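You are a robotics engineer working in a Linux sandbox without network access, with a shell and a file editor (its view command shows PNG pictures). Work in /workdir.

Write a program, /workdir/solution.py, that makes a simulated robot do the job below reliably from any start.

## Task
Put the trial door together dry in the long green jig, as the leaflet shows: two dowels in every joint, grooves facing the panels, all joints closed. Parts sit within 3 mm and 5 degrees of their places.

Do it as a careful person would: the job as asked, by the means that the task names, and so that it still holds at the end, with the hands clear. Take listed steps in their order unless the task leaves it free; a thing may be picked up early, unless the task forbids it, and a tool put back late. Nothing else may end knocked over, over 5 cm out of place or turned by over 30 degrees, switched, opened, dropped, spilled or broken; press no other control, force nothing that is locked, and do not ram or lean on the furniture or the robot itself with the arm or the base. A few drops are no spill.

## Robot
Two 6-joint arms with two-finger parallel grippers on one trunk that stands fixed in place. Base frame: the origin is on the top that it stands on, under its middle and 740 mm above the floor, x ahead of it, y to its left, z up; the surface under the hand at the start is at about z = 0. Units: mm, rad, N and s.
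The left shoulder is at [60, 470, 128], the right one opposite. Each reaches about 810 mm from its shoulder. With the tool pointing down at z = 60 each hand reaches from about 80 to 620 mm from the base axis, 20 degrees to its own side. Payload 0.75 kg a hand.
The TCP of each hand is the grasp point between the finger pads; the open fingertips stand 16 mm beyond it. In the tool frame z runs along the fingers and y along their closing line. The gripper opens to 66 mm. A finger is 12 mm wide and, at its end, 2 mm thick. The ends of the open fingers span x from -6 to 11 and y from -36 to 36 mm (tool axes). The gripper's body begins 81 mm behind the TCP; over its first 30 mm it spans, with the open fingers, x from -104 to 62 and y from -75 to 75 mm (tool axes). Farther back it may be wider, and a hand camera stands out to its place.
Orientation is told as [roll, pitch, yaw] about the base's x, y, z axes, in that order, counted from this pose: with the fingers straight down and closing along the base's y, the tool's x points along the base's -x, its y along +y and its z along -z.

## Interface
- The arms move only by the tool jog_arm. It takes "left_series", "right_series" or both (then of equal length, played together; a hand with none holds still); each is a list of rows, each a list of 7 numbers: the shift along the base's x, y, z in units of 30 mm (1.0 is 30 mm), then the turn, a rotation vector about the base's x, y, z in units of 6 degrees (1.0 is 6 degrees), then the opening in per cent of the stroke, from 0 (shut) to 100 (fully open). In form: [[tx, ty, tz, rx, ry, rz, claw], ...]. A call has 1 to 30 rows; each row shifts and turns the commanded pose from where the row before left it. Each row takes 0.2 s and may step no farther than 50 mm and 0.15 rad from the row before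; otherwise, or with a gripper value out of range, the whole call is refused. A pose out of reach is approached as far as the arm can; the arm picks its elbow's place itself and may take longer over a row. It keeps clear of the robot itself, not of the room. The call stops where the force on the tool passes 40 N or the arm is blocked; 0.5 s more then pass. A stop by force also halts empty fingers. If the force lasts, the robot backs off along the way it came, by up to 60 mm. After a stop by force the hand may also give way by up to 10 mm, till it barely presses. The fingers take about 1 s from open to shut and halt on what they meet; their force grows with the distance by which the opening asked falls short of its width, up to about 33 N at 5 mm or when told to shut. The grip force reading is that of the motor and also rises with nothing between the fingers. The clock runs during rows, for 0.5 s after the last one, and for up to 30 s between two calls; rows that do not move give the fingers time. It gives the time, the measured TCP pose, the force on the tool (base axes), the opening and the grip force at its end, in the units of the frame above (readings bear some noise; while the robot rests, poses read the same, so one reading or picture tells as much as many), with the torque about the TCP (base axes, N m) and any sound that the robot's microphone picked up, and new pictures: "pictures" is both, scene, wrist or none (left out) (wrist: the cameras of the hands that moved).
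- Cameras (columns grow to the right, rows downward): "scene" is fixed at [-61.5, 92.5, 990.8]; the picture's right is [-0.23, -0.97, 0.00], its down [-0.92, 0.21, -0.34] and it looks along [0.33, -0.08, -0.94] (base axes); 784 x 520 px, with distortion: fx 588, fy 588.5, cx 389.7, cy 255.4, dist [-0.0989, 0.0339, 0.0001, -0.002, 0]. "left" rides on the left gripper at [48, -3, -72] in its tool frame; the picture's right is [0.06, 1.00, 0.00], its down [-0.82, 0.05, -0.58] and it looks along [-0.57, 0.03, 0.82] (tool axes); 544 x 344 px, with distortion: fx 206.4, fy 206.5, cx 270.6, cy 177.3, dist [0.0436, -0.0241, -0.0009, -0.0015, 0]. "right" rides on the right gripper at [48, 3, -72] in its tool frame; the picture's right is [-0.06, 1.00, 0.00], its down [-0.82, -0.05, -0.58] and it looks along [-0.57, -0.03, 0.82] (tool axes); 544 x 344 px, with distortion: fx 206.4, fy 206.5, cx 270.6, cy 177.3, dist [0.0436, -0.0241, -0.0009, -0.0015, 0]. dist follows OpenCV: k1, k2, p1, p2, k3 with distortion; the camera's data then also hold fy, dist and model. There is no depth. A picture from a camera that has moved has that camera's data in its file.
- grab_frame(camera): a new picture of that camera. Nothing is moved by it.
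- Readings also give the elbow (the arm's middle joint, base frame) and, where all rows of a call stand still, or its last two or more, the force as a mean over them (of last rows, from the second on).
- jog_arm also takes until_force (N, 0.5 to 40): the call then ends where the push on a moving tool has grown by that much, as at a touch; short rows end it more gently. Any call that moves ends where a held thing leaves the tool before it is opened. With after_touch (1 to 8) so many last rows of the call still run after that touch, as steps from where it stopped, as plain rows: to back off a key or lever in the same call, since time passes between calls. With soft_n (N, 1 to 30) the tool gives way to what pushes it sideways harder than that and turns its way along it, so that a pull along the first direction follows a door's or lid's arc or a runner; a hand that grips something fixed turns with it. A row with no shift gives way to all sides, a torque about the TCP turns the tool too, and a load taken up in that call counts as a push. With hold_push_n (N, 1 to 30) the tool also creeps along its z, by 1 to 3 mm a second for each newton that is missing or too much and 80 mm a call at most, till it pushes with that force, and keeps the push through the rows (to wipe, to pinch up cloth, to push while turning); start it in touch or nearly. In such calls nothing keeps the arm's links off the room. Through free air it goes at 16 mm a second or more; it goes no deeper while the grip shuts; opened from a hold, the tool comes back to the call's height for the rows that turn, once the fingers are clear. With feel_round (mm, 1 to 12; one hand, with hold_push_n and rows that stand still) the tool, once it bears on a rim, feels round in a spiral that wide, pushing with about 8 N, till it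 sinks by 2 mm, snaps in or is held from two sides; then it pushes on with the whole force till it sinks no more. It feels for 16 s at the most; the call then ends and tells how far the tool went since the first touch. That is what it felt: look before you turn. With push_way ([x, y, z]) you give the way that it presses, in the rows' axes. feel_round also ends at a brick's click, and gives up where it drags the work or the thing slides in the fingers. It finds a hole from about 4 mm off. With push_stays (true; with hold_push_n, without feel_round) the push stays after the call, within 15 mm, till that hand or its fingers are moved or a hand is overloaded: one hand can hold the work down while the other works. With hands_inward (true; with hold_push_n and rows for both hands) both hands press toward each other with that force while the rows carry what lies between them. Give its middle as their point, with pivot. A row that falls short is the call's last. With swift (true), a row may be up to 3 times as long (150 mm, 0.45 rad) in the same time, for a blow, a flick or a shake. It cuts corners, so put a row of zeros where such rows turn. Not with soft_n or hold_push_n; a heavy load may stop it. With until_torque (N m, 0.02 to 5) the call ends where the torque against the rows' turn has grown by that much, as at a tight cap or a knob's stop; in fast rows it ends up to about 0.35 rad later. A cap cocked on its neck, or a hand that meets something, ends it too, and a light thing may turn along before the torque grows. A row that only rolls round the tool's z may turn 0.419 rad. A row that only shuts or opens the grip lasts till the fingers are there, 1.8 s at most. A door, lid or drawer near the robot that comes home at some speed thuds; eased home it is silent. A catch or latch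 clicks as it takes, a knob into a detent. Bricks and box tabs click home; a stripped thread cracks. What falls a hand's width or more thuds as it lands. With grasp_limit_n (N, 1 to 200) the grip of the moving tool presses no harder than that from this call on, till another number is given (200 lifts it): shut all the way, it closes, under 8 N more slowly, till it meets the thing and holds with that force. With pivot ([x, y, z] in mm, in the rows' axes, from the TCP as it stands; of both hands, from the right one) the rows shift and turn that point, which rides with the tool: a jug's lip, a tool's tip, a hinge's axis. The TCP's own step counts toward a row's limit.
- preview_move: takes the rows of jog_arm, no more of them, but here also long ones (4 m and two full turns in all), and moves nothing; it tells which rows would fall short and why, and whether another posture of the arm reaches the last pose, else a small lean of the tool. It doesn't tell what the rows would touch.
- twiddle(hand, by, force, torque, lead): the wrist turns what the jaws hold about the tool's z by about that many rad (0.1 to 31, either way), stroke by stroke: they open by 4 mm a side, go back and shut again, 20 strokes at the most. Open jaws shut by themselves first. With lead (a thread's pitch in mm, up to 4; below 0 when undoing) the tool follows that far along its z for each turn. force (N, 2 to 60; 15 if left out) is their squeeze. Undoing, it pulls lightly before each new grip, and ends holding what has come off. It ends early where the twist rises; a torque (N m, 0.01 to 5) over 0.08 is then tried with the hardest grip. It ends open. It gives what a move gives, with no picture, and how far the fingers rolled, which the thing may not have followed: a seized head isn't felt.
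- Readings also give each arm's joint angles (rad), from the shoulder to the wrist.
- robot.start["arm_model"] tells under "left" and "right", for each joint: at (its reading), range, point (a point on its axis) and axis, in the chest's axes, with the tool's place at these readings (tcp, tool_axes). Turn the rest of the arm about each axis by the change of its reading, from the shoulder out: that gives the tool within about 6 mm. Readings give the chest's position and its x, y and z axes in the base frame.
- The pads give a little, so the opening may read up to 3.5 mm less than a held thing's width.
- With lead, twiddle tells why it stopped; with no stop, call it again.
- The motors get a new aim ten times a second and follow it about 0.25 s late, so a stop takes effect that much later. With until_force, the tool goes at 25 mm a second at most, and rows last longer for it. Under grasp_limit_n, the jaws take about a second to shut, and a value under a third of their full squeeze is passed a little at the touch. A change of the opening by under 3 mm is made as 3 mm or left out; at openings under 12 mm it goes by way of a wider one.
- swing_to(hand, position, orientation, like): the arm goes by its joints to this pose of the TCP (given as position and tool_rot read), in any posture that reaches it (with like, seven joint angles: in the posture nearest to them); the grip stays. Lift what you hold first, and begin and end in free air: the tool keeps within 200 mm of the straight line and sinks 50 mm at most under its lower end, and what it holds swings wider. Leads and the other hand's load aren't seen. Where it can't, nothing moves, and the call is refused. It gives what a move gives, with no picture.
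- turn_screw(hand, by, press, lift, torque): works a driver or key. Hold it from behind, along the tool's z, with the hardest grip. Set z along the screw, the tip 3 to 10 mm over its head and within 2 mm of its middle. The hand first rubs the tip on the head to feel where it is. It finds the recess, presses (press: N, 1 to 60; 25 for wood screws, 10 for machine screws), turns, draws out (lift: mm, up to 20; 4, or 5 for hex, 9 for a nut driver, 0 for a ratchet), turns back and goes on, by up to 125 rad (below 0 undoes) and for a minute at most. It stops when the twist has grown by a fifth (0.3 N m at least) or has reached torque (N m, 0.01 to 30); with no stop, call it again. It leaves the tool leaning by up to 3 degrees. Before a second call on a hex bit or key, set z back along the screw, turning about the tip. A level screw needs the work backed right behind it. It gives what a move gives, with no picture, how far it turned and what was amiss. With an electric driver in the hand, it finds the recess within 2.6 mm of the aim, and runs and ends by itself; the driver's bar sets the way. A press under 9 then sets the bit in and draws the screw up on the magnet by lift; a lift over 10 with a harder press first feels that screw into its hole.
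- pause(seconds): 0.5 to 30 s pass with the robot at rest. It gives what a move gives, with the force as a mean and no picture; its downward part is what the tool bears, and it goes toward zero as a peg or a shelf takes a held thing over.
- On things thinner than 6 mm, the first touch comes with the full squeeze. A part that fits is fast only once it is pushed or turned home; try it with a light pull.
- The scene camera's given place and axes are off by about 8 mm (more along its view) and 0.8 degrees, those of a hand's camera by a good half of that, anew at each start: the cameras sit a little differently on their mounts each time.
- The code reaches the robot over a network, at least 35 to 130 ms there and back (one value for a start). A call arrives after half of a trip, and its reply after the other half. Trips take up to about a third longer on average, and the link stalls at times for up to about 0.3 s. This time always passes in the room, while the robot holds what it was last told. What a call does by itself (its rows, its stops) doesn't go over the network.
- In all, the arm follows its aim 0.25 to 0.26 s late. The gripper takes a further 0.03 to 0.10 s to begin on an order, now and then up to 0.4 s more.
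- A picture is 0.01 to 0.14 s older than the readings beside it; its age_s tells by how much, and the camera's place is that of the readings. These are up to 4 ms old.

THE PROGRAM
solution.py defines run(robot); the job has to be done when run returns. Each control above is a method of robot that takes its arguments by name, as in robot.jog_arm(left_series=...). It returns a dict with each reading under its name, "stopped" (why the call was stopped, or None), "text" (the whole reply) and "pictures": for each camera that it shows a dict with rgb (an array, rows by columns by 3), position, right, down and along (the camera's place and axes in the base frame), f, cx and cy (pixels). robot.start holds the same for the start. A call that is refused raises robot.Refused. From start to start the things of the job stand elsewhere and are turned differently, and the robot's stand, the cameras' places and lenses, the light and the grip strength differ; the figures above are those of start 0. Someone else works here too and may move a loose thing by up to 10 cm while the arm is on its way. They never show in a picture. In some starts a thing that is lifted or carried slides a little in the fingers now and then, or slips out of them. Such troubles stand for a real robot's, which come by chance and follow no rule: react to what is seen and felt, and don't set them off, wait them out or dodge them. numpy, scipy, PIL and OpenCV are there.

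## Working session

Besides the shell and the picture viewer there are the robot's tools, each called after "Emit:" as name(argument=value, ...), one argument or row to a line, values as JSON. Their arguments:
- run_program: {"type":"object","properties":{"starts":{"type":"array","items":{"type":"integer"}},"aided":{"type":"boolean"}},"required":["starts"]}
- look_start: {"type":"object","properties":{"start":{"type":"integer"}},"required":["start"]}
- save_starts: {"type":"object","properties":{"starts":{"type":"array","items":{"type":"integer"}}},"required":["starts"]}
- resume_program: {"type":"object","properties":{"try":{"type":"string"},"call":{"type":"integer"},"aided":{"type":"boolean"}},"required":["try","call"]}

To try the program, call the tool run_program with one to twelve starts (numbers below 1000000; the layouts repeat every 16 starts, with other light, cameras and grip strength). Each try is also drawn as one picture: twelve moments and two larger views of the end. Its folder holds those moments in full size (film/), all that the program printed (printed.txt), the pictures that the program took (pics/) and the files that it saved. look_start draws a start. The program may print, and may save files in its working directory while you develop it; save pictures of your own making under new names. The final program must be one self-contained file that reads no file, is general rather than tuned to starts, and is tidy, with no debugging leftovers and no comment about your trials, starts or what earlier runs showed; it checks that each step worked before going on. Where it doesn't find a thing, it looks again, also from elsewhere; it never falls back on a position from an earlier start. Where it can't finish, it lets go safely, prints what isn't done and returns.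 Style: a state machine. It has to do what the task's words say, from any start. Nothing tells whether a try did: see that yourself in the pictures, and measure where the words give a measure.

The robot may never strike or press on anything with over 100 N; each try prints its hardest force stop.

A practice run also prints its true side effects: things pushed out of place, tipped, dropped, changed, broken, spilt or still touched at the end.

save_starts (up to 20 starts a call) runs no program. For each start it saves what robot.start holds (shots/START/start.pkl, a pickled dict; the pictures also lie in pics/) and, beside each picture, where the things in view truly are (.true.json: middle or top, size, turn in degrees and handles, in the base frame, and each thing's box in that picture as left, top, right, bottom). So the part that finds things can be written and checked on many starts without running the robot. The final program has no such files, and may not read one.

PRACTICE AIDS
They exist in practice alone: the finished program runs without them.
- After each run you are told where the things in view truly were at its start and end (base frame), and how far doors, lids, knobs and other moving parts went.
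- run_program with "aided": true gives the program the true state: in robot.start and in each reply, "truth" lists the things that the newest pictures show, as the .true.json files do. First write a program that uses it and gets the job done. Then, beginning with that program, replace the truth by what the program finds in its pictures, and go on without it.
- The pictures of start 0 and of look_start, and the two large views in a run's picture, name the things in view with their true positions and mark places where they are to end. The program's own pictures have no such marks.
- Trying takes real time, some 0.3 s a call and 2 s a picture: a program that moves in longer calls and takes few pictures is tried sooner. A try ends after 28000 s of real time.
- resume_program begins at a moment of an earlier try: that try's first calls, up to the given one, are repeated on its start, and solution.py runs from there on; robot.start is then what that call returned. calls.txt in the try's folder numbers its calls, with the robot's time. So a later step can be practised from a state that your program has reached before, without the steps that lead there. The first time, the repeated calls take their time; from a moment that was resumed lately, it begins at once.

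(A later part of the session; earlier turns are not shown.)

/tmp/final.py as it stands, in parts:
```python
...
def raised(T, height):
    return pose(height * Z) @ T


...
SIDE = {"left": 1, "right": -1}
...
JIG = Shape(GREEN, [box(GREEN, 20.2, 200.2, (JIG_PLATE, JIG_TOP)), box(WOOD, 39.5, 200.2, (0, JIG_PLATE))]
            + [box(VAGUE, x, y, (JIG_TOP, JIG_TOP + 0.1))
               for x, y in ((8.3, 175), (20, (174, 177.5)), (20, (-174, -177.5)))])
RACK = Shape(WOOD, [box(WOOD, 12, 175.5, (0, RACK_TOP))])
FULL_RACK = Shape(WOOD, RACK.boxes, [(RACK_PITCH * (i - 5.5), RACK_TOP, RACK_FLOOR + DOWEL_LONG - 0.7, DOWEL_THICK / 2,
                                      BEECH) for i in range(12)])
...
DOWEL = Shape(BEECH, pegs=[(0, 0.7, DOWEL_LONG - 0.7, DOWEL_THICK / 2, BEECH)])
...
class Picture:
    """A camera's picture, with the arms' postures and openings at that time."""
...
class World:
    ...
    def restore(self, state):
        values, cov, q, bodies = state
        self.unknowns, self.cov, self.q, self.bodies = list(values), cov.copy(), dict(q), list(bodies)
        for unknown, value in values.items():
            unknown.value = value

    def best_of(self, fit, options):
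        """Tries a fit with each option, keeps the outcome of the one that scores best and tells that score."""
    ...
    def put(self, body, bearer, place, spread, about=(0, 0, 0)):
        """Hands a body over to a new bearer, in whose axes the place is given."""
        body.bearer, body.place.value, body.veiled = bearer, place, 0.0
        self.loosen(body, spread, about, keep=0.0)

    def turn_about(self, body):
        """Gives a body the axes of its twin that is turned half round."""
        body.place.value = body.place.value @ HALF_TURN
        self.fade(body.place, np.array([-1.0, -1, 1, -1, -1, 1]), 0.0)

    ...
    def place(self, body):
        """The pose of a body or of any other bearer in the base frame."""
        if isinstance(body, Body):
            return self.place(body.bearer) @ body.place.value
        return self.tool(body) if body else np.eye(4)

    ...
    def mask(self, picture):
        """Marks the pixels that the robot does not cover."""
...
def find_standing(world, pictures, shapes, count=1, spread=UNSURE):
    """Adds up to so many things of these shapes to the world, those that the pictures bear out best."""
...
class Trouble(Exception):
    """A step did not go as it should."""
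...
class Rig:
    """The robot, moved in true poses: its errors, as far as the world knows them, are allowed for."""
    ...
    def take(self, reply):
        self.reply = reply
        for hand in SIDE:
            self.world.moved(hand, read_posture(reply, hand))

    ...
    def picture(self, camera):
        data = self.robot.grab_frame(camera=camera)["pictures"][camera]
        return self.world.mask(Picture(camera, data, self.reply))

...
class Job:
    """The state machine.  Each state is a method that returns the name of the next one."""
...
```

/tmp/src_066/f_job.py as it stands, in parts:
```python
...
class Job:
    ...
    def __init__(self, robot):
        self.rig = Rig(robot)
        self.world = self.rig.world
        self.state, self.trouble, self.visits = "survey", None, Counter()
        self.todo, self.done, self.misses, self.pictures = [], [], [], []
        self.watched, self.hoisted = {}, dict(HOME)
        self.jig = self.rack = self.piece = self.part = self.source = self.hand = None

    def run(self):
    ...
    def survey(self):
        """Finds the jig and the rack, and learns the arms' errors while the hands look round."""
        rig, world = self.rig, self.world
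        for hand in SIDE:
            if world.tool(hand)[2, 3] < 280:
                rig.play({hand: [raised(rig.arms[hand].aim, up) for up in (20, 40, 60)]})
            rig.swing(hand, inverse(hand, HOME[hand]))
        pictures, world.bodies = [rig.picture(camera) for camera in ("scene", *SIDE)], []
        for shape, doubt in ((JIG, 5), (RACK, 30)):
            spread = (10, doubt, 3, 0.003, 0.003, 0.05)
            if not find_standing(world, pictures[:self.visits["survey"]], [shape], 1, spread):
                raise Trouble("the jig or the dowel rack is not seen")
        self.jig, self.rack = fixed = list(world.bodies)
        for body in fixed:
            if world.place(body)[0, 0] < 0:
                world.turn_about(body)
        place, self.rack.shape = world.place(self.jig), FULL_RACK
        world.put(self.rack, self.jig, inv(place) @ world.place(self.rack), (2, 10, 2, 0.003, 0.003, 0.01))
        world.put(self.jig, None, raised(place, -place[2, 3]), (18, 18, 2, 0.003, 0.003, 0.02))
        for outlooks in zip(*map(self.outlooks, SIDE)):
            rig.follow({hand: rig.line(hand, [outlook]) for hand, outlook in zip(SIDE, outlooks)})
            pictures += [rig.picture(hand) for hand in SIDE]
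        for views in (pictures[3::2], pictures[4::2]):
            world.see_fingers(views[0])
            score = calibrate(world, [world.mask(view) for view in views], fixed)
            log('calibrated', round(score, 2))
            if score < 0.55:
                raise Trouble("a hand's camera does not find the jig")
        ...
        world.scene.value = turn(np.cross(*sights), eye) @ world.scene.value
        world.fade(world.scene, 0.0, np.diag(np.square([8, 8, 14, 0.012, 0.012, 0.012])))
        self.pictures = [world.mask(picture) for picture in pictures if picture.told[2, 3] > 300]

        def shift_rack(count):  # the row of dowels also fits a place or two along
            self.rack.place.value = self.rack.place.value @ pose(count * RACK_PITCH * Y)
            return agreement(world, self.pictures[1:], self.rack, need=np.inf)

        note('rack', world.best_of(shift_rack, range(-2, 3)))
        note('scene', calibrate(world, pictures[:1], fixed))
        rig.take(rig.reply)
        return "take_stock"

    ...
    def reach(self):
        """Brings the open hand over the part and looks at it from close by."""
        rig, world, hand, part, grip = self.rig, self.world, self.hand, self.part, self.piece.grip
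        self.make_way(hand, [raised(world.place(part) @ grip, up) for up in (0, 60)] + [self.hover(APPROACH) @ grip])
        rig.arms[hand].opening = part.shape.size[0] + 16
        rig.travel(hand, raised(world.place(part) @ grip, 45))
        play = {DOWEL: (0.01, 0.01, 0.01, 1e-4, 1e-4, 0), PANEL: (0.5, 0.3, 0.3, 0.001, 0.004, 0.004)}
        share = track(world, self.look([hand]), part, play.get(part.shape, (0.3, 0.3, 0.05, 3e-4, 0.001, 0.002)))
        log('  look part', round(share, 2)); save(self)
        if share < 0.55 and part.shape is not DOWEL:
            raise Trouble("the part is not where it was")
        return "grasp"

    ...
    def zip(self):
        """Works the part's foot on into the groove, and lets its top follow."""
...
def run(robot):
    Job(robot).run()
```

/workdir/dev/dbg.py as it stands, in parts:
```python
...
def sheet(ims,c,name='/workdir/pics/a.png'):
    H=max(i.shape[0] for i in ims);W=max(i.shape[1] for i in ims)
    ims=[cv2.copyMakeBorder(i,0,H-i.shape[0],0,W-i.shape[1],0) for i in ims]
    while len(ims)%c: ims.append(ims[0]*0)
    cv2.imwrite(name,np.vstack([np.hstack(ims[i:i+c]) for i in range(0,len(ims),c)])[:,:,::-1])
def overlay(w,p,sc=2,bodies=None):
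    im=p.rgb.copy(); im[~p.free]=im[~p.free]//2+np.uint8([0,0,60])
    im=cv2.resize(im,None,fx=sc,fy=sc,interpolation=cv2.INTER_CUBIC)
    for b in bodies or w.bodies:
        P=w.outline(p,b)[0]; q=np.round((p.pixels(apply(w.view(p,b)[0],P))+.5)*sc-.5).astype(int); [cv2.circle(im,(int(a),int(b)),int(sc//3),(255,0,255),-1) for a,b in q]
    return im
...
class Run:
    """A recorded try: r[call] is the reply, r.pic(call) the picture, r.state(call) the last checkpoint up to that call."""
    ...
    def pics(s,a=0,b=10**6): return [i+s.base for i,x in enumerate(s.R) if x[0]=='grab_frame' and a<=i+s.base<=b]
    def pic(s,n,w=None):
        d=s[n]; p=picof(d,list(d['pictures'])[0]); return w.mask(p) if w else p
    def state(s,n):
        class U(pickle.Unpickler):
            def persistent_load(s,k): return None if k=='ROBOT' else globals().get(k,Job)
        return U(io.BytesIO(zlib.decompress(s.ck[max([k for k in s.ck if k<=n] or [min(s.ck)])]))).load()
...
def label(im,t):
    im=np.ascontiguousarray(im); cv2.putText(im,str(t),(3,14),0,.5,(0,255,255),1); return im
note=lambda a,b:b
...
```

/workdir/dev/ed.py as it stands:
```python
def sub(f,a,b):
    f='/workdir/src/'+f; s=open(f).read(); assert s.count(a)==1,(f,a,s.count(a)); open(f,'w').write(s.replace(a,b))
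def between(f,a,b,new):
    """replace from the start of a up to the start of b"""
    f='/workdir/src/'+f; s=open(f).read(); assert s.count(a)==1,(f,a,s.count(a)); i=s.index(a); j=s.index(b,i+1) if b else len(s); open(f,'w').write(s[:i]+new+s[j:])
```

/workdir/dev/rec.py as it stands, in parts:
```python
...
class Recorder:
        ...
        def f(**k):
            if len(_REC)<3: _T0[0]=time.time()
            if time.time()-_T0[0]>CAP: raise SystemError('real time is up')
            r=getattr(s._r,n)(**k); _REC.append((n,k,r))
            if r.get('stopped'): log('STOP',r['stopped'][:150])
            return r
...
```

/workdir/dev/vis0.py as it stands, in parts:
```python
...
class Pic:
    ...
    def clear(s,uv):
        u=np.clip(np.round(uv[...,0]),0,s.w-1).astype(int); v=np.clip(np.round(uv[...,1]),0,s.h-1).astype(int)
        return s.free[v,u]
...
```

View /workdir/pics/a.png

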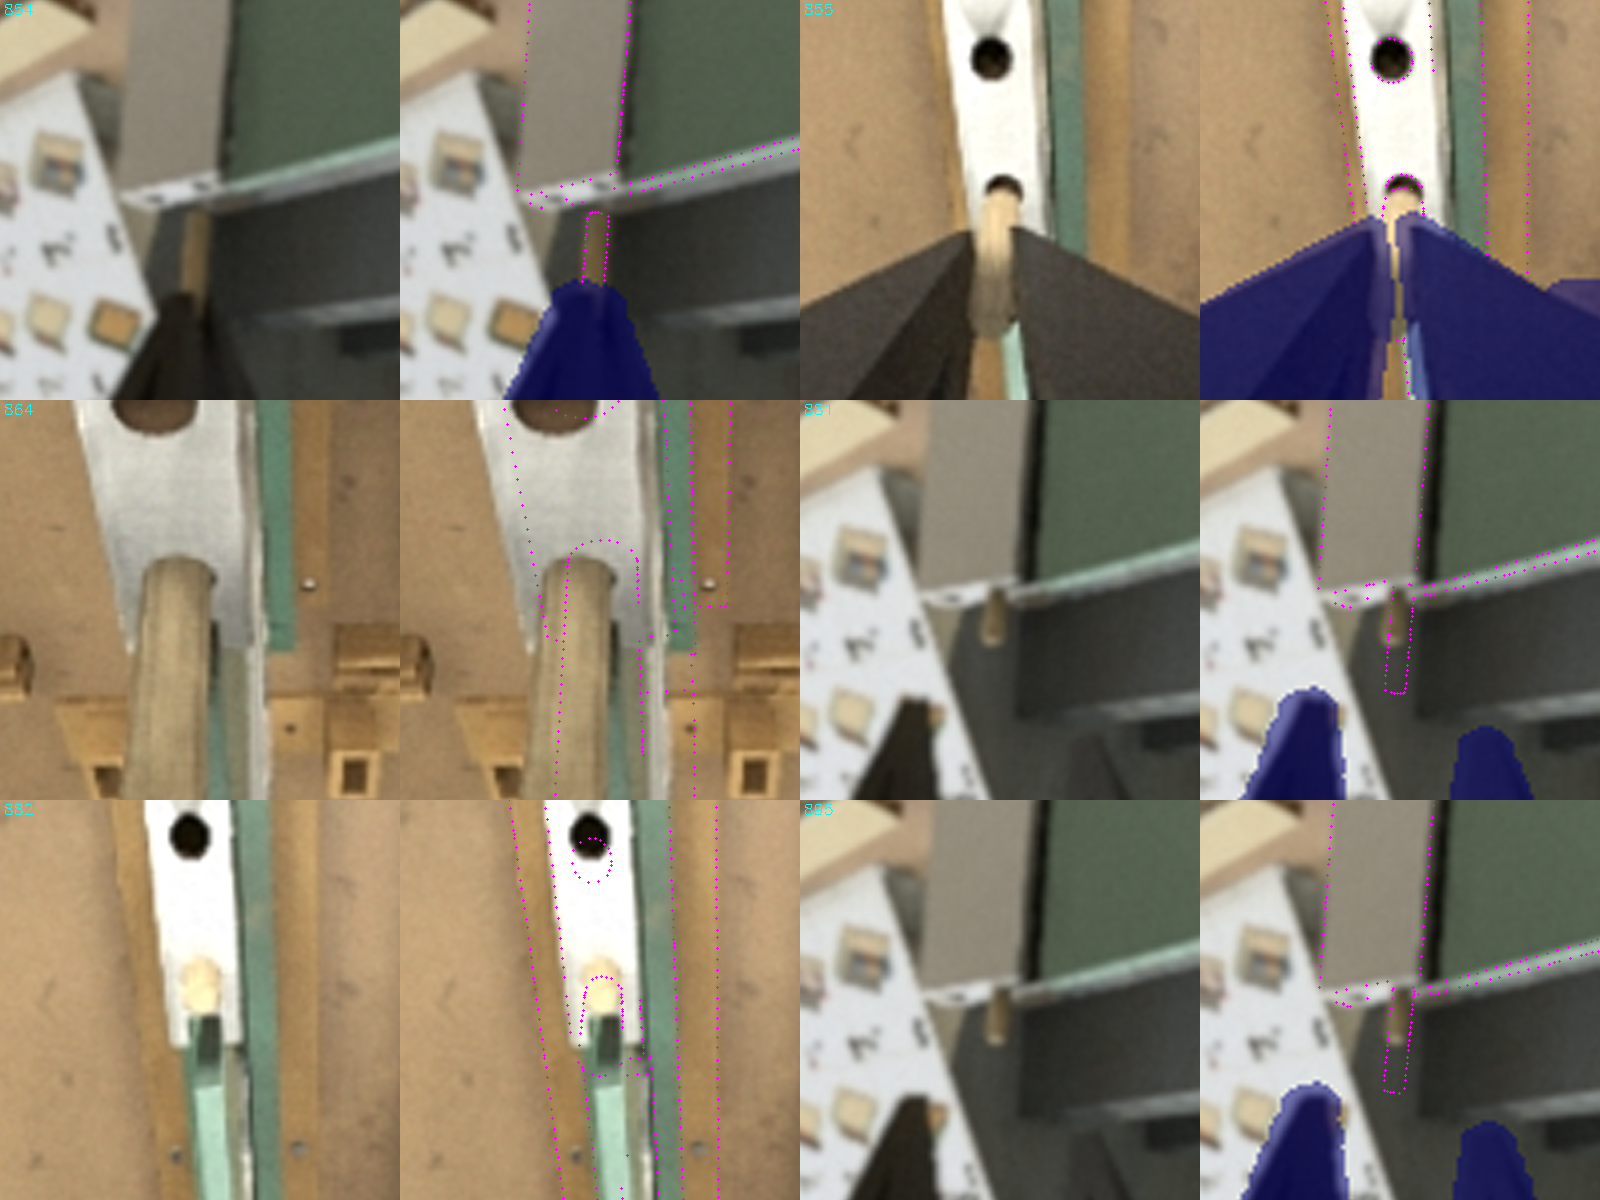

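```bash
cd /workdir && dev/lr 066_start88 0 28 170 | head -14; for d in runs/059_* runs/065_* runs/066_*; do echo -n "$d "; grep -hE "calibrated|\] rack|\] scene" $d/log.txt | awk '{printf "%s %.2f ", $2, $3}'; grep -hE "^\[[0-9]+\] +fit \[ *(79|24)\." $d/log.txt | head -4 | sed 's/.*fit//; s/  */ /g' | awk -F'[][]' '{printf "| %s %s", $4, $7}'; grep -hE "^\[[0-9]+\] \[ 24" $d/log.txt | sed 's/  */ /g' | awk -F'[][]' '{printf " => %s", $6}'; echo; done
```

```text
[0] ## survey None t=0
[7] fit [ 79. 400.4 36.1] [325.4 57.9 18.9] [ -0.11 0.01 179.07] 93
[7] fit [ 79. 400.4 36.1] [336. 277. 0.] [ 0. 0. 179.73] 47
[7] fit [ 79. 400.4 36.1] [336. 277. 0.] [ 0. 0. 178.58] 46
[7] fit [ 24. 351. 20.] [227.4 68.9 -0.9] [ 0.01 0. 179.13] 78
[28] calibrated 0.62
[28] calibrated 0.6
[28] rack 0.45517241379310347
[28] scene 0.7222981742666782
[28] fit [ 12. 346. 42.] [421. 168.3 4.4] [-0.11 -2.77 24.24] 97
[28] fit [ 12. 346. 42.] [ 368.4 -198.9 6.8] [ 0.07 -0.05 89.73] 92
[28] fit [ 12. 346. 42.] [ 178.2 -199. 4.8] [-0.01 0.09 89.75] 52
[28] fit [ 12. 346. 42.] [ 178.3 -199.1 4.7] [ 0.05 0.08 89.7 ] 52
[28] fit [ 12. 346. 42.] [ 178.3 -199.1 4.6] [ 0.03 0.06 89.72] 52
runs/059_start72 calibrated 0.89 calibrated 0.88 rack 0.83 scene 0.89 | 343.8 61.9 0.8  91| 244. 60.9 -0.2  77|  243. -128. 0.  52 => -100.1 -0. -0. 
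runs/059_start73 calibrated 0.84 calibrated 0.84 rack 0.81 scene 0.89 | 321.9 -13.3 8.3  91| 223.2 -12.8 3.7  86 => -99.9 0.2 0.1
runs/059_start75 calibrated 0.84 calibrated 0.76 rack 0.80 scene 0.83 | 316.1 36.6 -4.   85| 217.2 34.9 -0.   52|  216. -149. 0.  48 => -99.7 0.2 0.1
runs/059_start76 calibrated 0.85 calibrated 0.84 rack 0.83 scene 0.86 | 332.7 41.4 5.2  88| 233.3 33.9 -0.   69 => -100.1 0. 0.3
runs/059_start77 calibrated 0.85 calibrated 0.78 rack 0.76 scene 0.85 | 325.5 1.4 -1.4  89| 225.9 2. 0.8  78 => -99.6 -0.1 0.1
runs/059_start78 calibrated 0.86 calibrated 0.82 rack 0.79 scene 0.88 | 326.3 23.2 1.3  90| 226.1 23. 0.4  79|  225. -167. 0.  61 => -100. 0.1 -0.3
runs/059_start79 calibrated 0.81 calibrated 0.82 rack 0.77 scene 0.87 | 317.6 -5.7 1.   89| 218. -14.7 -0.   71 => -100. 0. 0.2
runs/059_start80 calibrated 0.85 calibrated 0.78 rack 0.79 scene 0.86 | 301.3 0.1 11.7  91| 204.1 5.2 1.6  82 => -99.6 0.3 -0.7
runs/059_start81 calibrated 0.86 calibrated 0.82 rack 0.81 scene 0.89 | 334.6 45.2 12.1  88| 237. 49.7 0.3  76|  234. -149. 0.  64|  234. -149. 0.  63 => -100.1 -0.1 -0.2
runs/059_start82 calibrated 0.84 calibrated 0.78 rack 0.76 scene 0.88 | 319.2 -22.9 -7.4  89| 219.1 -19.8 -0.1  75|  216. -212. 0.  62|  216. -212. 0.  50 => -99.9 0.1 0.2
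runs/059_start83 calibrated 0.82 calibrated 0.79 rack 0.71 scene 0.86 | 322.5 8.4 5.7  91| 228.4 12.3 -0.2  68|  216. -179. 0.  47| 234. 220. 0.  45 => -99.9 -0. 0.2
runs/059_start87 calibrated 0.83 calibrated 0.80 rack 0.82 scene 0.88 | 306.3 120.5 -2.4  91| 206.3 120.1 -0.   80| 198. 313. 0.  60 => -99.3 -0.1 -0.6
runs/065_start64 calibrated 0.81 calibrated 0.82 rack 0.80 scene 0.91 | 314.2 -13.4 5.   94| 215. -11.3 2.   82|  213. -200. 0.  53 => -99.4 0.1 -0.8
runs/065_start66 calibrated 0.85 calibrated 0.81 rack 0.80 scene 0.91 | 313. -27.9 -6.6  91| 212. -28. -3.  81 => -99.8 0.2 -0.5
runs/065_start67 calibrated 0.85 calibrated 0.84 rack 0.78 scene 0.88 | 321.2 -6.3 -3.7  86| 221.1 8.9 -0.   73 => -99.8 -0. 0.1
runs/065_start68 calibrated 0.83 calibrated 0.82 rack 0.80 scene 0.88 | 333.3 -3.6 7.4  90| 234.9 -5.1 2.   85|  235.7 -197. 0.7  67 => -99.7 0.1 -0.2
runs/065_start69 calibrated 0.86 calibrated 0.81 rack 0.82 scene 0.85 | 316. 40.6 -3.3  88|  315. -173. 0.  46|  315. -173. 0.  45|  315. -173. 0.  45 => -99.7 -0.1 0.1
runs/065_start70 calibrated 0.85 calibrated 0.81 rack 0.81 scene 0.84 | 318.2 56. 10.2  90| 220.5 55.3 -0.2  67 => -100.1 0.3 -0.3
runs/065_start71 calibrated 0.82 calibrated 0.80 rack 0.83 scene 0.90 | 317. 93.6 -4.2  88| 217.6 92.6 -0.   75 => -99.8 -0.2 0.1
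runs/065_start72 calibrated 0.88 calibrated 0.89 rack 0.84 scene 0.89 | 343.8 61.9 0.9  91| 243.9 61. -0.2  77 => -100.6 0.4 -0.5
runs/065_start73 calibrated 0.84 calibrated 0.84 rack 0.81 scene 0.88 | 321.9 -13.3 8.4  90| 223.2 -12.8 3.7  87 => -99.8 0.2 -0.6
runs/065_start75 calibrated 0.83 calibrated 0.77 rack 0.80 scene 0.83 | 315.7 42.8 -3.5  86| 217.2 34.9 -0.   52 => -99.7 -0.1 -0.2
runs/065_start76 calibrated 0.87 calibrated 0.84 rack 0.82 scene 0.86 | 332.7 41.4 5.4  88| 233.3 33.9 -0.   69 => -100.1 0.1 0.2
runs/065_start77 calibrated 0.84 calibrated 0.77 rack 0.75 scene 0.85 | 325.3 1.5 -0.8  90| 225.8 2.4 1.   78 => -99.7 0.1 0.1
runs/066_start84 calibrated 0.83 calibrated 0.82 rack 0.82 scene 0.89 | 321.4 0.2 1.   92| 221.7 -0.8 -0.3  78 => -99.9 -0.2 -0. 
runs/066_start85 calibrated 0.83 calibrated 0.85 rack 0.83 scene 0.91 | 325.8 48.8 13.2  94|  333.9 -168.5 3.3  50|  333.6 -168.2 3.7  49|  333.7 -168.5 3.6  49 => -99.7 0.1 -0.4
runs/066_start86 calibrated 0.83 calibrated 0.77 rack 0.80 scene 0.89 | 311.6 33. -3.2  89| 212.2 38.6 -0.9  74 => -99.7 -0.1 0.1
runs/066_start88 calibrated 0.62 calibrated 0.60 rack 0.46 scene 0.72 | 325.4 57.9 18.9  93| 336. 277. 0.  47| 336. 277. 0.  46| 227.4 68.9 -0.9  78 => -98.9 29. -20.4
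runs/066_start89 calibrated 0.85 calibrated 0.86 rack 0.74 scene 0.88 | 357.4 12.1 9.8  88| 259.2 11.6 2.4  78| 243. 217. 0.  46 => -100. -0.2 0.4
runs/066_start90 calibrated 0.83 calibrated 0.79 rack 0.78 scene 0.86 | 305.4 -7.3 1.9  90| 205.6 -6.4 2.4  79 => -99.6 -0. -0.3
runs/066_start91 calibrated 0.82 calibrated 0.78 rack 0.78 scene 0.86 | 299.7 50.7 -6.1  88| 198.8 50.9 -1.4  74| 207. 244. 0.  58| 207. 244. 0.  52 => -99.5 0. -0.3
runs/066_start92 calibrated 0.84 calibrated 0.84 rack 0.82 scene 0.86 | 319.9 48.4 0.2  91| 324. 265. 0.  45| 324. 265. 0.  45| 220.1 49.1 -0.7  75 => -99.7 0.1 -0.4
runs/066_start93 calibrated 0.84 calibrated 0.78 rack 0.79 scene 0.87 | 320.6 -2.4 -2.1  92| 220.7 -3.3 -1.2  79 => -100. -0. 0.5
runs/066_start94 calibrated 0.85 calibrated 0.76 rack 0.78 scene 0.82 | 315.1 64. 2.7  90| 315. 280. 0.  46| 315. 280. 0.  45| 215.6 47.4 0.   62 => -99.7 0.3 -0.5
runs/066_start95 calibrated 0.84 calibrated 0.81 rack 0.79 scene 0.89 | 318.8 18.6 3.5  93| 321. 235. 0.  46| 321. 235. 0.  45| 219.4 18.3 1.1  82 => -99.6 -0. -0.8
runs/066_start96 calibrated 0.82 calibrated 0.79 rack 0.81 scene 0.86 | 319.5 4.1 -4.2  91| 219. 4.9 1.2  78 => -99.8 -0. 0.1
```

```bash
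cd /workdir && grep -H "TROUBLE" runs/066_*/log.txt runs/059_*/log.txt | grep -v "066_start88\|066_start96" | sed 's/runs.//; s/.log.txt//' ; echo; grep -H "come off" runs/0[3-6]*/log.txt | sed 's/runs.//; s/.log.txt//' | head -40
```

```text
066_start85:[427] TROUBLE lower the part does not enter
066_start85:[445] TROUBLE lower the part does not enter
066_start85:[455] TROUBLE lower the part does not enter
066_start86:[911] TROUBLE lower the part does not enter
066_start89:[336] TROUBLE lower the part does not enter
066_start95:[308] TROUBLE reach the part is not where it was
066_start95:[325] TROUBLE reach the part is not where it was
066_start95:[342] TROUBLE reach the part is not where it was
066_start95:[387] TROUBLE lower the part does not enter
059_start72:[372] TROUBLE hoist a move was cut short
059_start73:[488] TROUBLE lower the part does not enter
059_start73:[660] TROUBLE lower the part does not enter
059_start76:[344] TROUBLE lower the part does not enter
059_start76:[468] TROUBLE lower the part does not enter
059_start79:[331] TROUBLE lower the part does not enter
059_start80:[771] TROUBLE lower the part does not enter
059_start81:[469] TROUBLE lower the part does not enter
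059_start82:[919] TROUBLE lower the part does not enter
059_start83:[541] TROUBLE zip the panel does not find the groove
059_start87:[1040] TROUBLE press the part does not go home
059_start87:[1154] TROUBLE press the part does not go home

041_start32:[1082] TROUBLE press the fingers have come off the part
041_start32:[1092] TROUBLE press the fingers have come off the part
041_start32:[1106] TROUBLE press the fingers have come off the part
041_start32:[1116] TROUBLE press the fingers have come off the part
041_start32:[1130] TROUBLE press the fingers have come off the part
041_start32:[1143] TROUBLE press the fingers have come off the part
041_start32:[1153] TROUBLE press the fingers have come off the part
041_start35:[886] TROUBLE press the fingers have come off the part
041_start35:[899] TROUBLE press the fingers have come off the part
041_start35:[909] TROUBLE press the fingers have come off the part
041_start35:[919] TROUBLE press the fingers have come off the part
041_start35:[930] TROUBLE press the fingers have come off the part
041_start35:[940] TROUBLE press the fingers have come off the part
041_start35:[952] TROUBLE press the fingers have come off the part
041_start36:[867] TROUBLE press the fingers have come off the part
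041_start36:[876] TROUBLE press the fingers have come off the part
041_start36:[886] TROUBLE press the fingers have come off the part
041_start36:[895] TROUBLE press the fingers have come off the part
041_start36:[906] TROUBLE press the fingers have come off the part
041_start36:[917] TROUBLE press the fingers have come off the part
041_start37:[805] TROUBLE press the fingers have come off the part
045_start48:[1369] TROUBLE press the fingers have come off the part
045_start48:[1380] TROUBLE press the fingers have come off the part
045_start48:[1388] TROUBLE press the fingers have come off the part
045_start48:[1398] TROUBLE press the fingers have come off the part
045_start48:[1409] TROUBLE press the fingers have come off the part
045_start49:[905] TROUBLE press the fingers have come off the part
045_start49:[918] TROUBLE press the fingers have come off the part
045_start49:[931] TROUBLE press the fingers have come off the part
045_start49:[945] TROUBLE press the fingers have come off the part
045_start49:[958] TROUBLE press the fingers have come off the part
045_start49:[971] TROUBLE press the fingers have come off the part
045_start49:[985] TROUBLE press the fingers have come off the part
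045_start53:[776] TROUBLE press the fingers have come off the part
045_start53:[791] TROUBLE press the fingers have come off the part
045_start53:[806] TROUBLE press the fingers have come off the part
045_start53:[822] TROUBLE press the fingers have come off the part
045_start53:[837] TROUBLE press the fingers have come off the part
045_start53:[852] TROUBLE press the fingers have come off the part
045_start53:[867] TROUBLE press the fingers have come off the part
```

```bash
cd /workdir && cat dev/t_survey.py; echo ------; cat dev/t_jig.py; ls shots | tr '\n' ' '; dev/lr 066_start95 300 392 150 | grep -v nudge
```

```text
"""t_survey.py run... : replays the recorded calls through the survey"""
exec(open('/workdir/dev/dbg.py').read())
import os
S=[]
def log(*a):
    if os.environ.get('V'): print(*a)
    if a[0] in('calibrated','rack'): S.append(' '.join(str(np.round(x,2)) if not isinstance(x,str) else x[:4] for x in a))
def save(*a): pass
class Replay:
    Refused=KeyError
    def __init__(s,r): s.r=r; s.start=r[0]; s.pics=r.pics(); s.n=0
    def grab_frame(s,camera):
        s.n=s.pics.pop(0); assert camera in s.r[s.n]['pictures']; return s.r[s.n]
    def __getattr__(s,k): return lambda **kw: s.r[s.pics[0]]
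for name in sys.argv[1:]:
    t0=time.time(); j=Job(Replay(Run(name))); S.clear()
    while j.state!='choose': j.visits[j.state]+=1; j.state=getattr(j,j.state)()
    w=j.world; J=inv(w.place(j.jig)); names={v:k for k,v in globals().items() if isinstance(v,Shape)}
    print(name,'%.0fs'%(time.time()-t0),np.round(w.place(j.jig)[:2,3]),*S,' '.join('%s%s'%(names[b.shape][:3],np.round((J@w.place(b))[:2,3]).astype(int)) for b in w.bodies[1:] if b.shape is not DOWEL),flush=True)
------
"""t_jig.py run... : first scene picture: jig and rack fits"""
exec(open('/workdir/dev/dbg.py').read())
F=[]
def log(*a):
    if a[0].strip()=='fit': F.append(a)
for name in sys.argv[1:]:
    r=Run(name); n=r.pics()[0]
    class R: start=r[0]
    rig=Rig(R); rig.take(r[n]); w=rig.world; p=w.mask(Picture('scene',r[n]['pictures']['scene'],r[n])); out=''
    g=footprints(w,[p],JIG,np.linspace(14.4,33,3),2)[0]
    for d in (5,30):
        s=w.state(); F.clear(); find_standing(w,[p],[JIG],1,(10,d,3,0.003,0.003,0.05)); out+=' | %d: '%d+' '.join('%s %d'%(f[2].split(']')[0],f[3]) for f in F[:1])
        F.clear(); find_standing(w,[p],[RACK],1,(10,30,3,0.003,0.003,0.05)); out+=' R '+' '.join('%s %d'%(f[2].split(']')[0],f[3]) for f in F[:1]); w.restore(s)
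    print(name,fmt(g),out,flush=True)
0 1 10 11 12 13 14 15 2 3 4 5 6 7 8 9 [300] press 18 [0.8 1.1] r [-0.55 0.14 0.93] [-3. -4. 19.]
[302] left at [0.71 0.65 1.42] 0.0
[304] ## check dowel under the right stile t=728
[304] RESULT dowel under the right stile [0. 0. 0. 0. 0. 0.] 0.87 0.0
[304] ## choose dowel under the right stile t=728
[304] grip left 28 0 51 37.9 40
[304] grip left 28 0 54 38.0 46
[304] ## reach right stile t=728
[308] look [0.78 0.63]
[308] look part 0.53
[308] TROUBLE reach the part is not where it was
[308] ## search right stile t=746
[323] fit [ 12. 42. 180.05] [425. 330.6 5.3] [-0.14 0.07 -1.32] 85
[323] ## choose right stile t=780
[323] grip left 28 0 51 37.9 40
[323] grip left 28 0 54 38.0 46
[323] ## reach right stile t=780
[325] look [0.82 0.68]
[325] look part 0.54
[325] TROUBLE reach the part is not where it was
[325] ## search right stile t=788
[340] fit [ 12. 42. 180.05] [425.5 331.1 5.3] [-0.04 -0.12 -1.13] 88
[340] ## choose right stile t=822
[340] grip left 28 0 51 37.8 40
[340] grip left 28 0 54 38.0 46
[340] ## reach right stile t=822
[342] look [0.79 0.66]
[342] look part 0.53
[342] TROUBLE reach the part is not where it was
[342] ## search right stile t=831
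[357] fit [ 12. 42. 180.05] [425.3 330.8 5.5] [-0.1 -0.12 -1.28] 88
[357] ## choose right stile t=864
[357] grip left 28 0 51 37.8 40
[357] grip left 28 0 54 37.8 46
[357] ## reach right stile t=864
[359] look [0.84 0.67]
[359] look part 0.55
[359] ## grasp right stile t=873
[361] width 11.0 22.2
[361] ## hoist right stile t=878
[364] look [0.83 0.67]
[364] look load 0.18
[364] held 55 [-0. 0.7 0.84 0.15 0. -0. ]
[364] ## carry right stile t=881
[367] watch right 180 45 48 12
[371] look [0.91 0.75 0.75 0.53 0.68]
[371] look load 0.84
[371] held [ 0.31 1.36 0.83 0.11 -0.09 -0.25]
[371] ## poise right stile t=898
[376] look [0.91 0.7 0.71 0.4 0.83]
[376] look load 0.84
[376] align [-0.28 0.7 -1.75 0.24 -0.09 -0.48]
[384] look [0.9 0.67 0.73 0.39 0.72]
[384] look load 0.85
[384] align [-0.08 0.53 -0.35 -0.11 0.41 0.3 ]
[384] ## lower right stile t=912
[385] lower [-0.62 0.42 20.11 -0.32 0.5 0.16] [ 0.06 -0.88 2.64]
[386] lower () [-0.65 -0.45 19.93 -0.54 0.56 0.17] [-2.74 4.88 5.78]
[387] lower (1.2, 1.2, 0.0) [-1.63 -4.3 19.61 -1.14 0.71 0.06] [-0.75 0.45 8.79]
[387] TROUBLE lower the part does not enter
[387] ## lift right stile t=923
[391] look [0.9 0.68 0.75 0.6 0.8 ]
[391] look load 0.82
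[391] ## poise right stile t=926
```

```bash
cd /workdir && cat > /tmp/v2.py <<'EOF'
exec(open('/workdir/dev/dbg.py').read())
r=Run(sys.argv[1]); ims=[]
for n in map(int,sys.argv[2:]):
    j=r.state(n+1); w=j.world; p=r.pic(n,w)
    ims+=[label(cv2.resize(p.rgb,None,fx=1.5,fy=1.5,interpolation=cv2.INTER_CUBIC),n),overlay(w,p,1.5)]
sheet(ims,2)
EOF
python3 /tmp/v2.py 066_start95 308 364; grep -h "look part" -B3 runs/059_*/log.txt runs/066_*/log.txt | awk '/## *reach|CHECKPOINT reach/{name=$4" "$5} /look part/{print $4, name}' | sort -n | head -30
```

```text
0.0 dowel under
0.11 dowel under
0.13 dowel in
0.17 dowel under
0.17 dowel under
0.18 dowel under
0.23 dowel under
0.23 dowel under
0.24 dowel under
0.24 dowel under
0.26 dowel under
0.29 dowel under
0.29 dowel under
0.3 dowel under
0.31 dowel under
0.32 dowel under
0.32 dowel under
0.34 dowel under
0.35 dowel under
0.36 dowel under
0.37 dowel under
0.38 dowel under
0.39 dowel under
0.39 dowel under
0.41 dowel in
0.41 dowel in
0.41 dowel under
0.41 dowel under
0.42 dowel in
0.43 dowel under
```

View /workdir/pics/a.png

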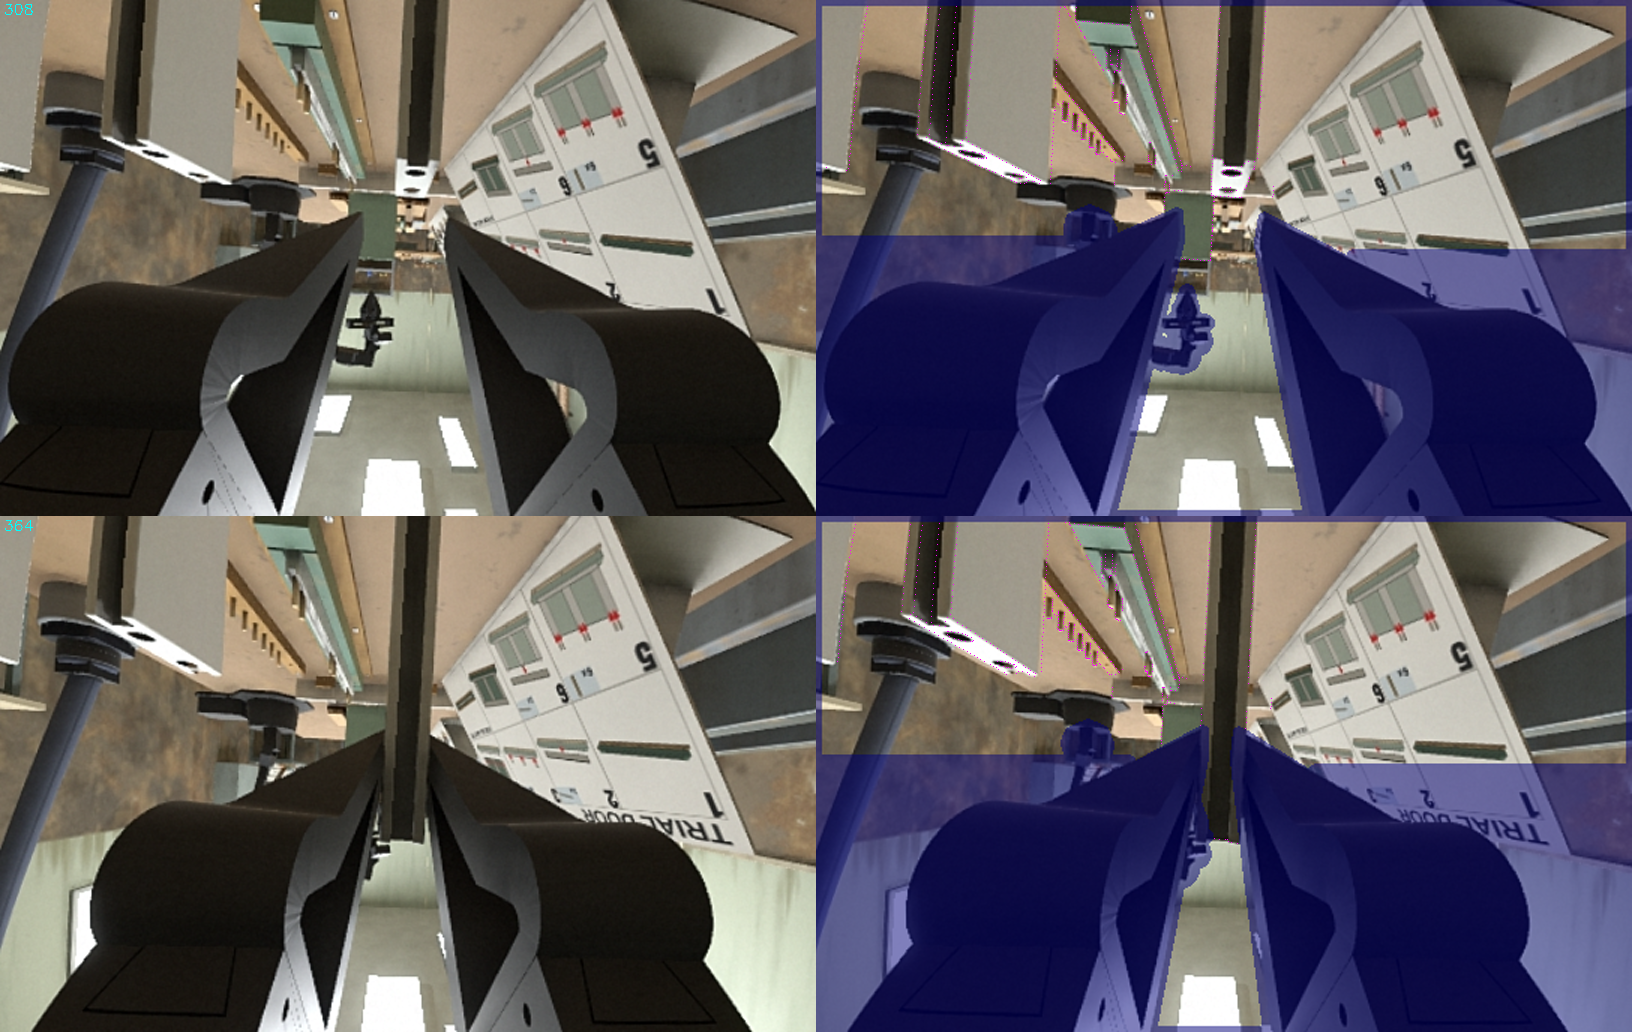

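```bash
cd /workdir && grep -h "look part" -B3 runs/059_*/log.txt runs/066_*/log.txt | awk '/## *reach|CHECKPOINT reach/{name=$4" "$5} /look part/{print $4, name}' | grep -v dowel | sort -n | head -12 | tr '\n' ';'; cat > /tmp/e.py <<'EOF'
exec(open('/workdir/dev/ed.py').read())
sub('f_job.py','if share < 0.55 and part.shape is not DOWEL:','if share < 0.55 - 0.12 * self.visits["search"] and part.shape is not DOWEL:')
between('f_job.py','        pictures, world.bodies = [rig.picture(camera)','        for outlooks in zip(*map(self.outlooks','''        world.restore(self.blank)
        pictures = [rig.picture(camera) for camera in ("scene", *SIDE)]
        for shape, doubt in ((JIG, 5), (RACK, 30)):
            spread = (10, doubt, 3, 0.003, 0.003, 0.05)
            if not find_standing(world, pictures[:self.visits["survey"]], [shape], 1, spread):
                raise Trouble("the jig or the dowel rack is not seen")
            height = world.place(world.bodies[0])[2, 3]  # the jig stands on the bench, so this is the camera's error
            for unknown in (world.scene, world.bodies[0].place):
                unknown.value = raised(unknown.value, -height)
        self.jig, self.rack = fixed = list(world.bodies)
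        for body in fixed:
            if world.place(body)[0, 0] < 0:
                world.turn_about(body)
        place, rack, self.rack.shape = *map(world.place, fixed), FULL_RACK
        world.put(self.rack, self.jig, inv(place) @ raised(rack, -rack[2, 3]), (2, 10, 2, 0.003, 0.003, 0.01))
        world.put(self.jig, None, place, (18, 18, 2, 0.003, 0.003, 0.02))
''')
sub('f_job.py',"        note('rack', world.best_of(shift_rack, range(-2, 3)))\n","""        if note('rack', world.best_of(shift_rack, range(-8, 9))) < 0.65 - 0.03 * self.visits["survey"]:
            raise Trouble("the dowel rack is not where it seemed to be")
""")
sub('f_job.py',"        self.world = self.rig.world\n","        self.world, self.blank = self.rig.world, self.rig.world.state()\n")
EOF
python3 /tmp/e.py; grep -n "blank" src/f_job.py; cat > dev/t_jig.py <<'EOF'
"""t_jig.py run... : first scene picture: jig and rack fits"""
exec(open('/workdir/dev/dbg.py').read())
F=[]
def log(*a):
    if a[0].strip()=='fit': F.append(a)
for name in sys.argv[1:]:
    r=Run(name); n=r.pics()[0]
    class R: start=r[0]
    rig=Rig(R); rig.take(r[n]); w=rig.world; p=w.mask(Picture('scene',r[n]['pictures']['scene'],r[n])); out=''
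    F.clear(); find_standing(w,[p],[JIG],1,(10,5,3,0.003,0.003,0.05)); out+=' '.join('%s %d'%(f[2].split(']')[0],f[3]) for f in F[:1])
    h=w.place(w.bodies[0])[2,3]
    for u in (w.scene,w.bodies[0].place): u.value=raised(u.value,-h)
    for shape in (RACK,FULL_RACK):
        s=w.state(); F.clear(); RACK0=RACK; RACK=shape; find_standing(w,[p],[shape],1,(10,30,3,0.003,0.003,0.05)); RACK=RACK0; out+=' | R '+' '.join('%s %d'%(f[2].split(']')[0],f[3]) for f in F[:2]); w.restore(s)
    print(name,out,flush=True)
EOF
(timeout 500 python3 dev/t_jig.py $(cd runs; ls -d 059_*) > /tmp/o1.txt &  timeout 500 python3 dev/t_jig.py $(cd runs; ls -d 066_*) > /tmp/o2.txt; wait); cat /tmp/o1.txt /tmp/o2.txt | sed 's/  */ /g'
```

```text
0.53 right stile;0.53 right stile;0.54 right stile;0.55 right stile;0.55 right stile;0.56 right stile;0.56 right stile;0.6 right stile;0.6 right stile;0.6 right stile;0.61 right stile;0.61 right stile;102:        self.world, self.blank = self.rig.world, self.rig.world.state()
374:        world.restore(self.blank)
059_start72 [343.8 61.9 0.8 91 | R [243.9 60.9 -0.6 77 | R [243.7 60.7 -1.1 85 [ 240. -128. 0. 54
059_start73 [321.9 -13.3 8.3 91 | R [221.6 -12.6 -0. 80 [ 219. -203. 0. 48 | R [221.2 -12.1 1.1 86 [201. 184. 0. 49
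059_start75 [316.1 36.6 -4. 85 | R [218.3 37.2 -0.3 52 [ 216. -149. 0. 45 | R [ 213. -152. 0. 50
059_start76 [332.7 41.4 5.2 88 | R [232.4 51.5 0. 69 | R [231.3 -69.2 0.7 60
059_start77 [325.5 1.4 -1.4 89 | R [226.2 2. 0.7 77 | R [227.5 0.4 -6. 78 [207. 199. 0. 49
059_start78 [326.3 23.2 1.3 90 | R [225.9 23. -0.3 78 [234. 217. 0. 51 | R [226.2 23.5 -1.1 86
059_start79 [317.6 -5.7 1. 89 | R [217.8 -14.8 -0. 71 | R [ 216.9 -116.2 2. 53
059_start80 [301.3 0.1 11.7 91 | R [200.9 -0.2 1.3 85 | R [200.6 0.5 2.4 82 [204. 193. 0. 51
059_start81 [334.6 45.2 12.1 88 | R [233. 44.7 0.8 79 [243. 241. 0. 66 | R [232. 46.1 4.2 90
059_start82 [319.2 -22.9 -7.4 89 | R [220. -21.9 -1.5 77 [ 219. -212. 0. 49 | R [219. -20. 0. 81
059_start83 [322.6 8.4 5.6 91 | R [220. 7.1 1.1 70 [ 369. -314. 0. 45 | R [216.1 5.4 4.7 84
059_start87 [306.3 120.5 -2.4 91 | R [206.7 121.1 -0. 79 | R [205.7 -21.5 -0.4 53 [207.5 258.8 1.5 51
066_start84 [321.4 0.2 1. 92 | R [221.6 -1. -0.5 80 | R [221.7 -1. -1.4 86
066_start85 [325.8 48.8 13.2 94 | R [223.9 49.8 1.7 79 | R [223.9 50. 2.4 91 [210. 250. 0. 52
066_start86 [311.6 33. -3.2 89 | R [212.9 38.8 -0.3 73 [195. 235. 0. 50 | R [214.3 37.7 -6. 83
066_start88 [325.4 57.9 18.9 93 | R [224.6 59.1 1.6 82 | R [224.3 58.7 3.1 84
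066_start89 [357.4 12.1 9.8 88 | R [256.3 12.2 0.1 78 [267. 211. 0. 52 | R [256.6 12.4 -0.7 86 [ 249. -179. 0. 55
066_start90 [305.4 -7.3 1.9 90 | R [205.5 -6.4 1.3 79 [189. 193. 0. 53 | R [205.4 -6.3 1.4 80
066_start91 [299.7 50.7 -6.1 88 | R [200.4 50.4 -0.6 75 [210. 247. 0. 51 | R [200.2 51.2 0.2 85
066_start92 [319.9 48.4 0.2 91 | R [220.1 49. -0.7 75 | R [219.8 48.5 0.1 80
066_start93 [320.6 -2.4 -2.1 92 | R [220.9 -3.3 -0.3 80 | R [216. -2. 0. 79 [ 216. -194. 0. 45
066_start94 [315.1 64. 2.7 90 | R [214.9 46.3 -0. 63 | R [ 210. -134. 0. 53 [213. 172.6 2.2 49
066_start95 [318.8 18.6 3.5 93 | R [219.1 18. -0.6 81 | R [218.6 16.4 2. 83 [ 216. -173. 0. 47
066_start96 [319.5 4.1 -4.2 91 | R [220. 4. -0.2 77 | R [219.9 3.3 0.1 80 [ 216. -188. 0. 53
```

```bash
cd /workdir && cat > dev/t_survey.py <<'EOF'
"""t_survey.py run... : replays the recorded calls through the survey (env N: visit count, S: survey only)"""
exec(open('/workdir/dev/dbg.py').read())
import os
S=[]
def log(*a):
    if os.environ.get('V'): print(*a)
    if a[0] in('calibrated','rack','scene'): S.append(' '.join(str(np.round(x,2)) if not isinstance(x,str) else x[:4] for x in a))
def note(a,b): log(a,b); return b
def save(*a): pass
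class Replay:
    Refused=KeyError
    def __init__(s,r): s.r=r; s.start=r[0]; s.pics=r.pics(); s.n=0
    def grab_frame(s,camera):
        s.n=s.pics.pop(0); assert camera in s.r[s.n]['pictures']; return s.r[s.n]
    def __getattr__(s,k): return lambda **kw: s.r[s.pics[0]]
for name in sys.argv[1:]:
    t0=time.time(); j=Job(Replay(Run(name))); S.clear(); j.visits['survey']=int(os.environ.get('N',1))-1
    j.world.random=np.random.default_rng(int(os.environ.get('R',0)))
    try:
        while j.state!=('take_stock' if os.environ.get('S') else 'choose'): j.visits[j.state]+=1; j.state=getattr(j,j.state)()
    except Trouble as e: print(name,'TROUBLE',e,*S); continue
    w=j.world; J=inv(w.place(j.jig)); names={v:k for k,v in globals().items() if isinstance(v,Shape)}
    print(name,'%.0fs'%(time.time()-t0),np.round(w.place(j.jig)[:2,3]),*S,' '.join('%s%s'%(names[b.shape][:3],np.round((J@w.place(b))[:2,3]).astype(int)) for b in w.bodies[1:] if b.shape is not DOWEL),flush=True)
EOF
export OMP_NUM_THREADS=1 OPENBLAS_NUM_THREADS=1; (S=1 timeout 560 python3 dev/t_survey.py 066_start88 059_start75 059_start81 066_start85 066_start94 059_start79 > /tmp/o1.txt &  (S=1 N=2 timeout 280 python3 dev/t_survey.py 066_start88 059_start75 059_start81; S=1 N=3 timeout 280 python3 dev/t_survey.py 066_start88 059_start75 059_start81) > /tmp/o2.txt; wait); cat /tmp/o1.txt; echo; cat /tmp/o2.txt
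```

```text
066_start88 29s [323.  50.] cali 0.86 cali 0.86 rack 0.82 scen 0.89 FUL[-100    0]
059_start75 32s [317.  52.] cali 0.84 cali 0.76 rack 0.8 scen 0.83 FUL[-100    0]
059_start81 28s [318.  47.] cali 0.86 cali 0.82 rack 0.81 scen 0.9 FUL[-100    0]
066_start85 30s [321.  53.] cali 0.83 cali 0.85 rack 0.83 scen 0.92 FUL[-100    0]
066_start94 37s [325.  54.] cali 0.85 cali 0.76 rack 0.79 scen 0.82 FUL[-100    0]
059_start79 31s [323.  -4.] cali 0.81 cali 0.83 rack 0.77 scen 0.86 FUL[-100    0]

066_start88 31s [324.  51.] cali 0.85 cali 0.86 rack 0.81 scen 0.89 FUL[-100    0]
059_start75 36s [314.  49.] cali 0.84 cali 0.76 rack 0.8 scen 0.84 FUL[-100    0]
059_start81 29s [321.  46.] cali 0.87 cali 0.82 rack 0.81 scen 0.89 FUL[-100    0]
066_start88 35s [324.  51.] cali 0.85 cali 0.86 rack 0.81 scen 0.89 FUL[-100    0]
059_start75 39s [315.  49.] cali 0.84 cali 0.76 rack 0.8 scen 0.84 FUL[-100    0]
059_start81 31s [322.  46.] cali 0.87 cali 0.82 rack 0.81 scen 0.89 FUL[-100    0]
```

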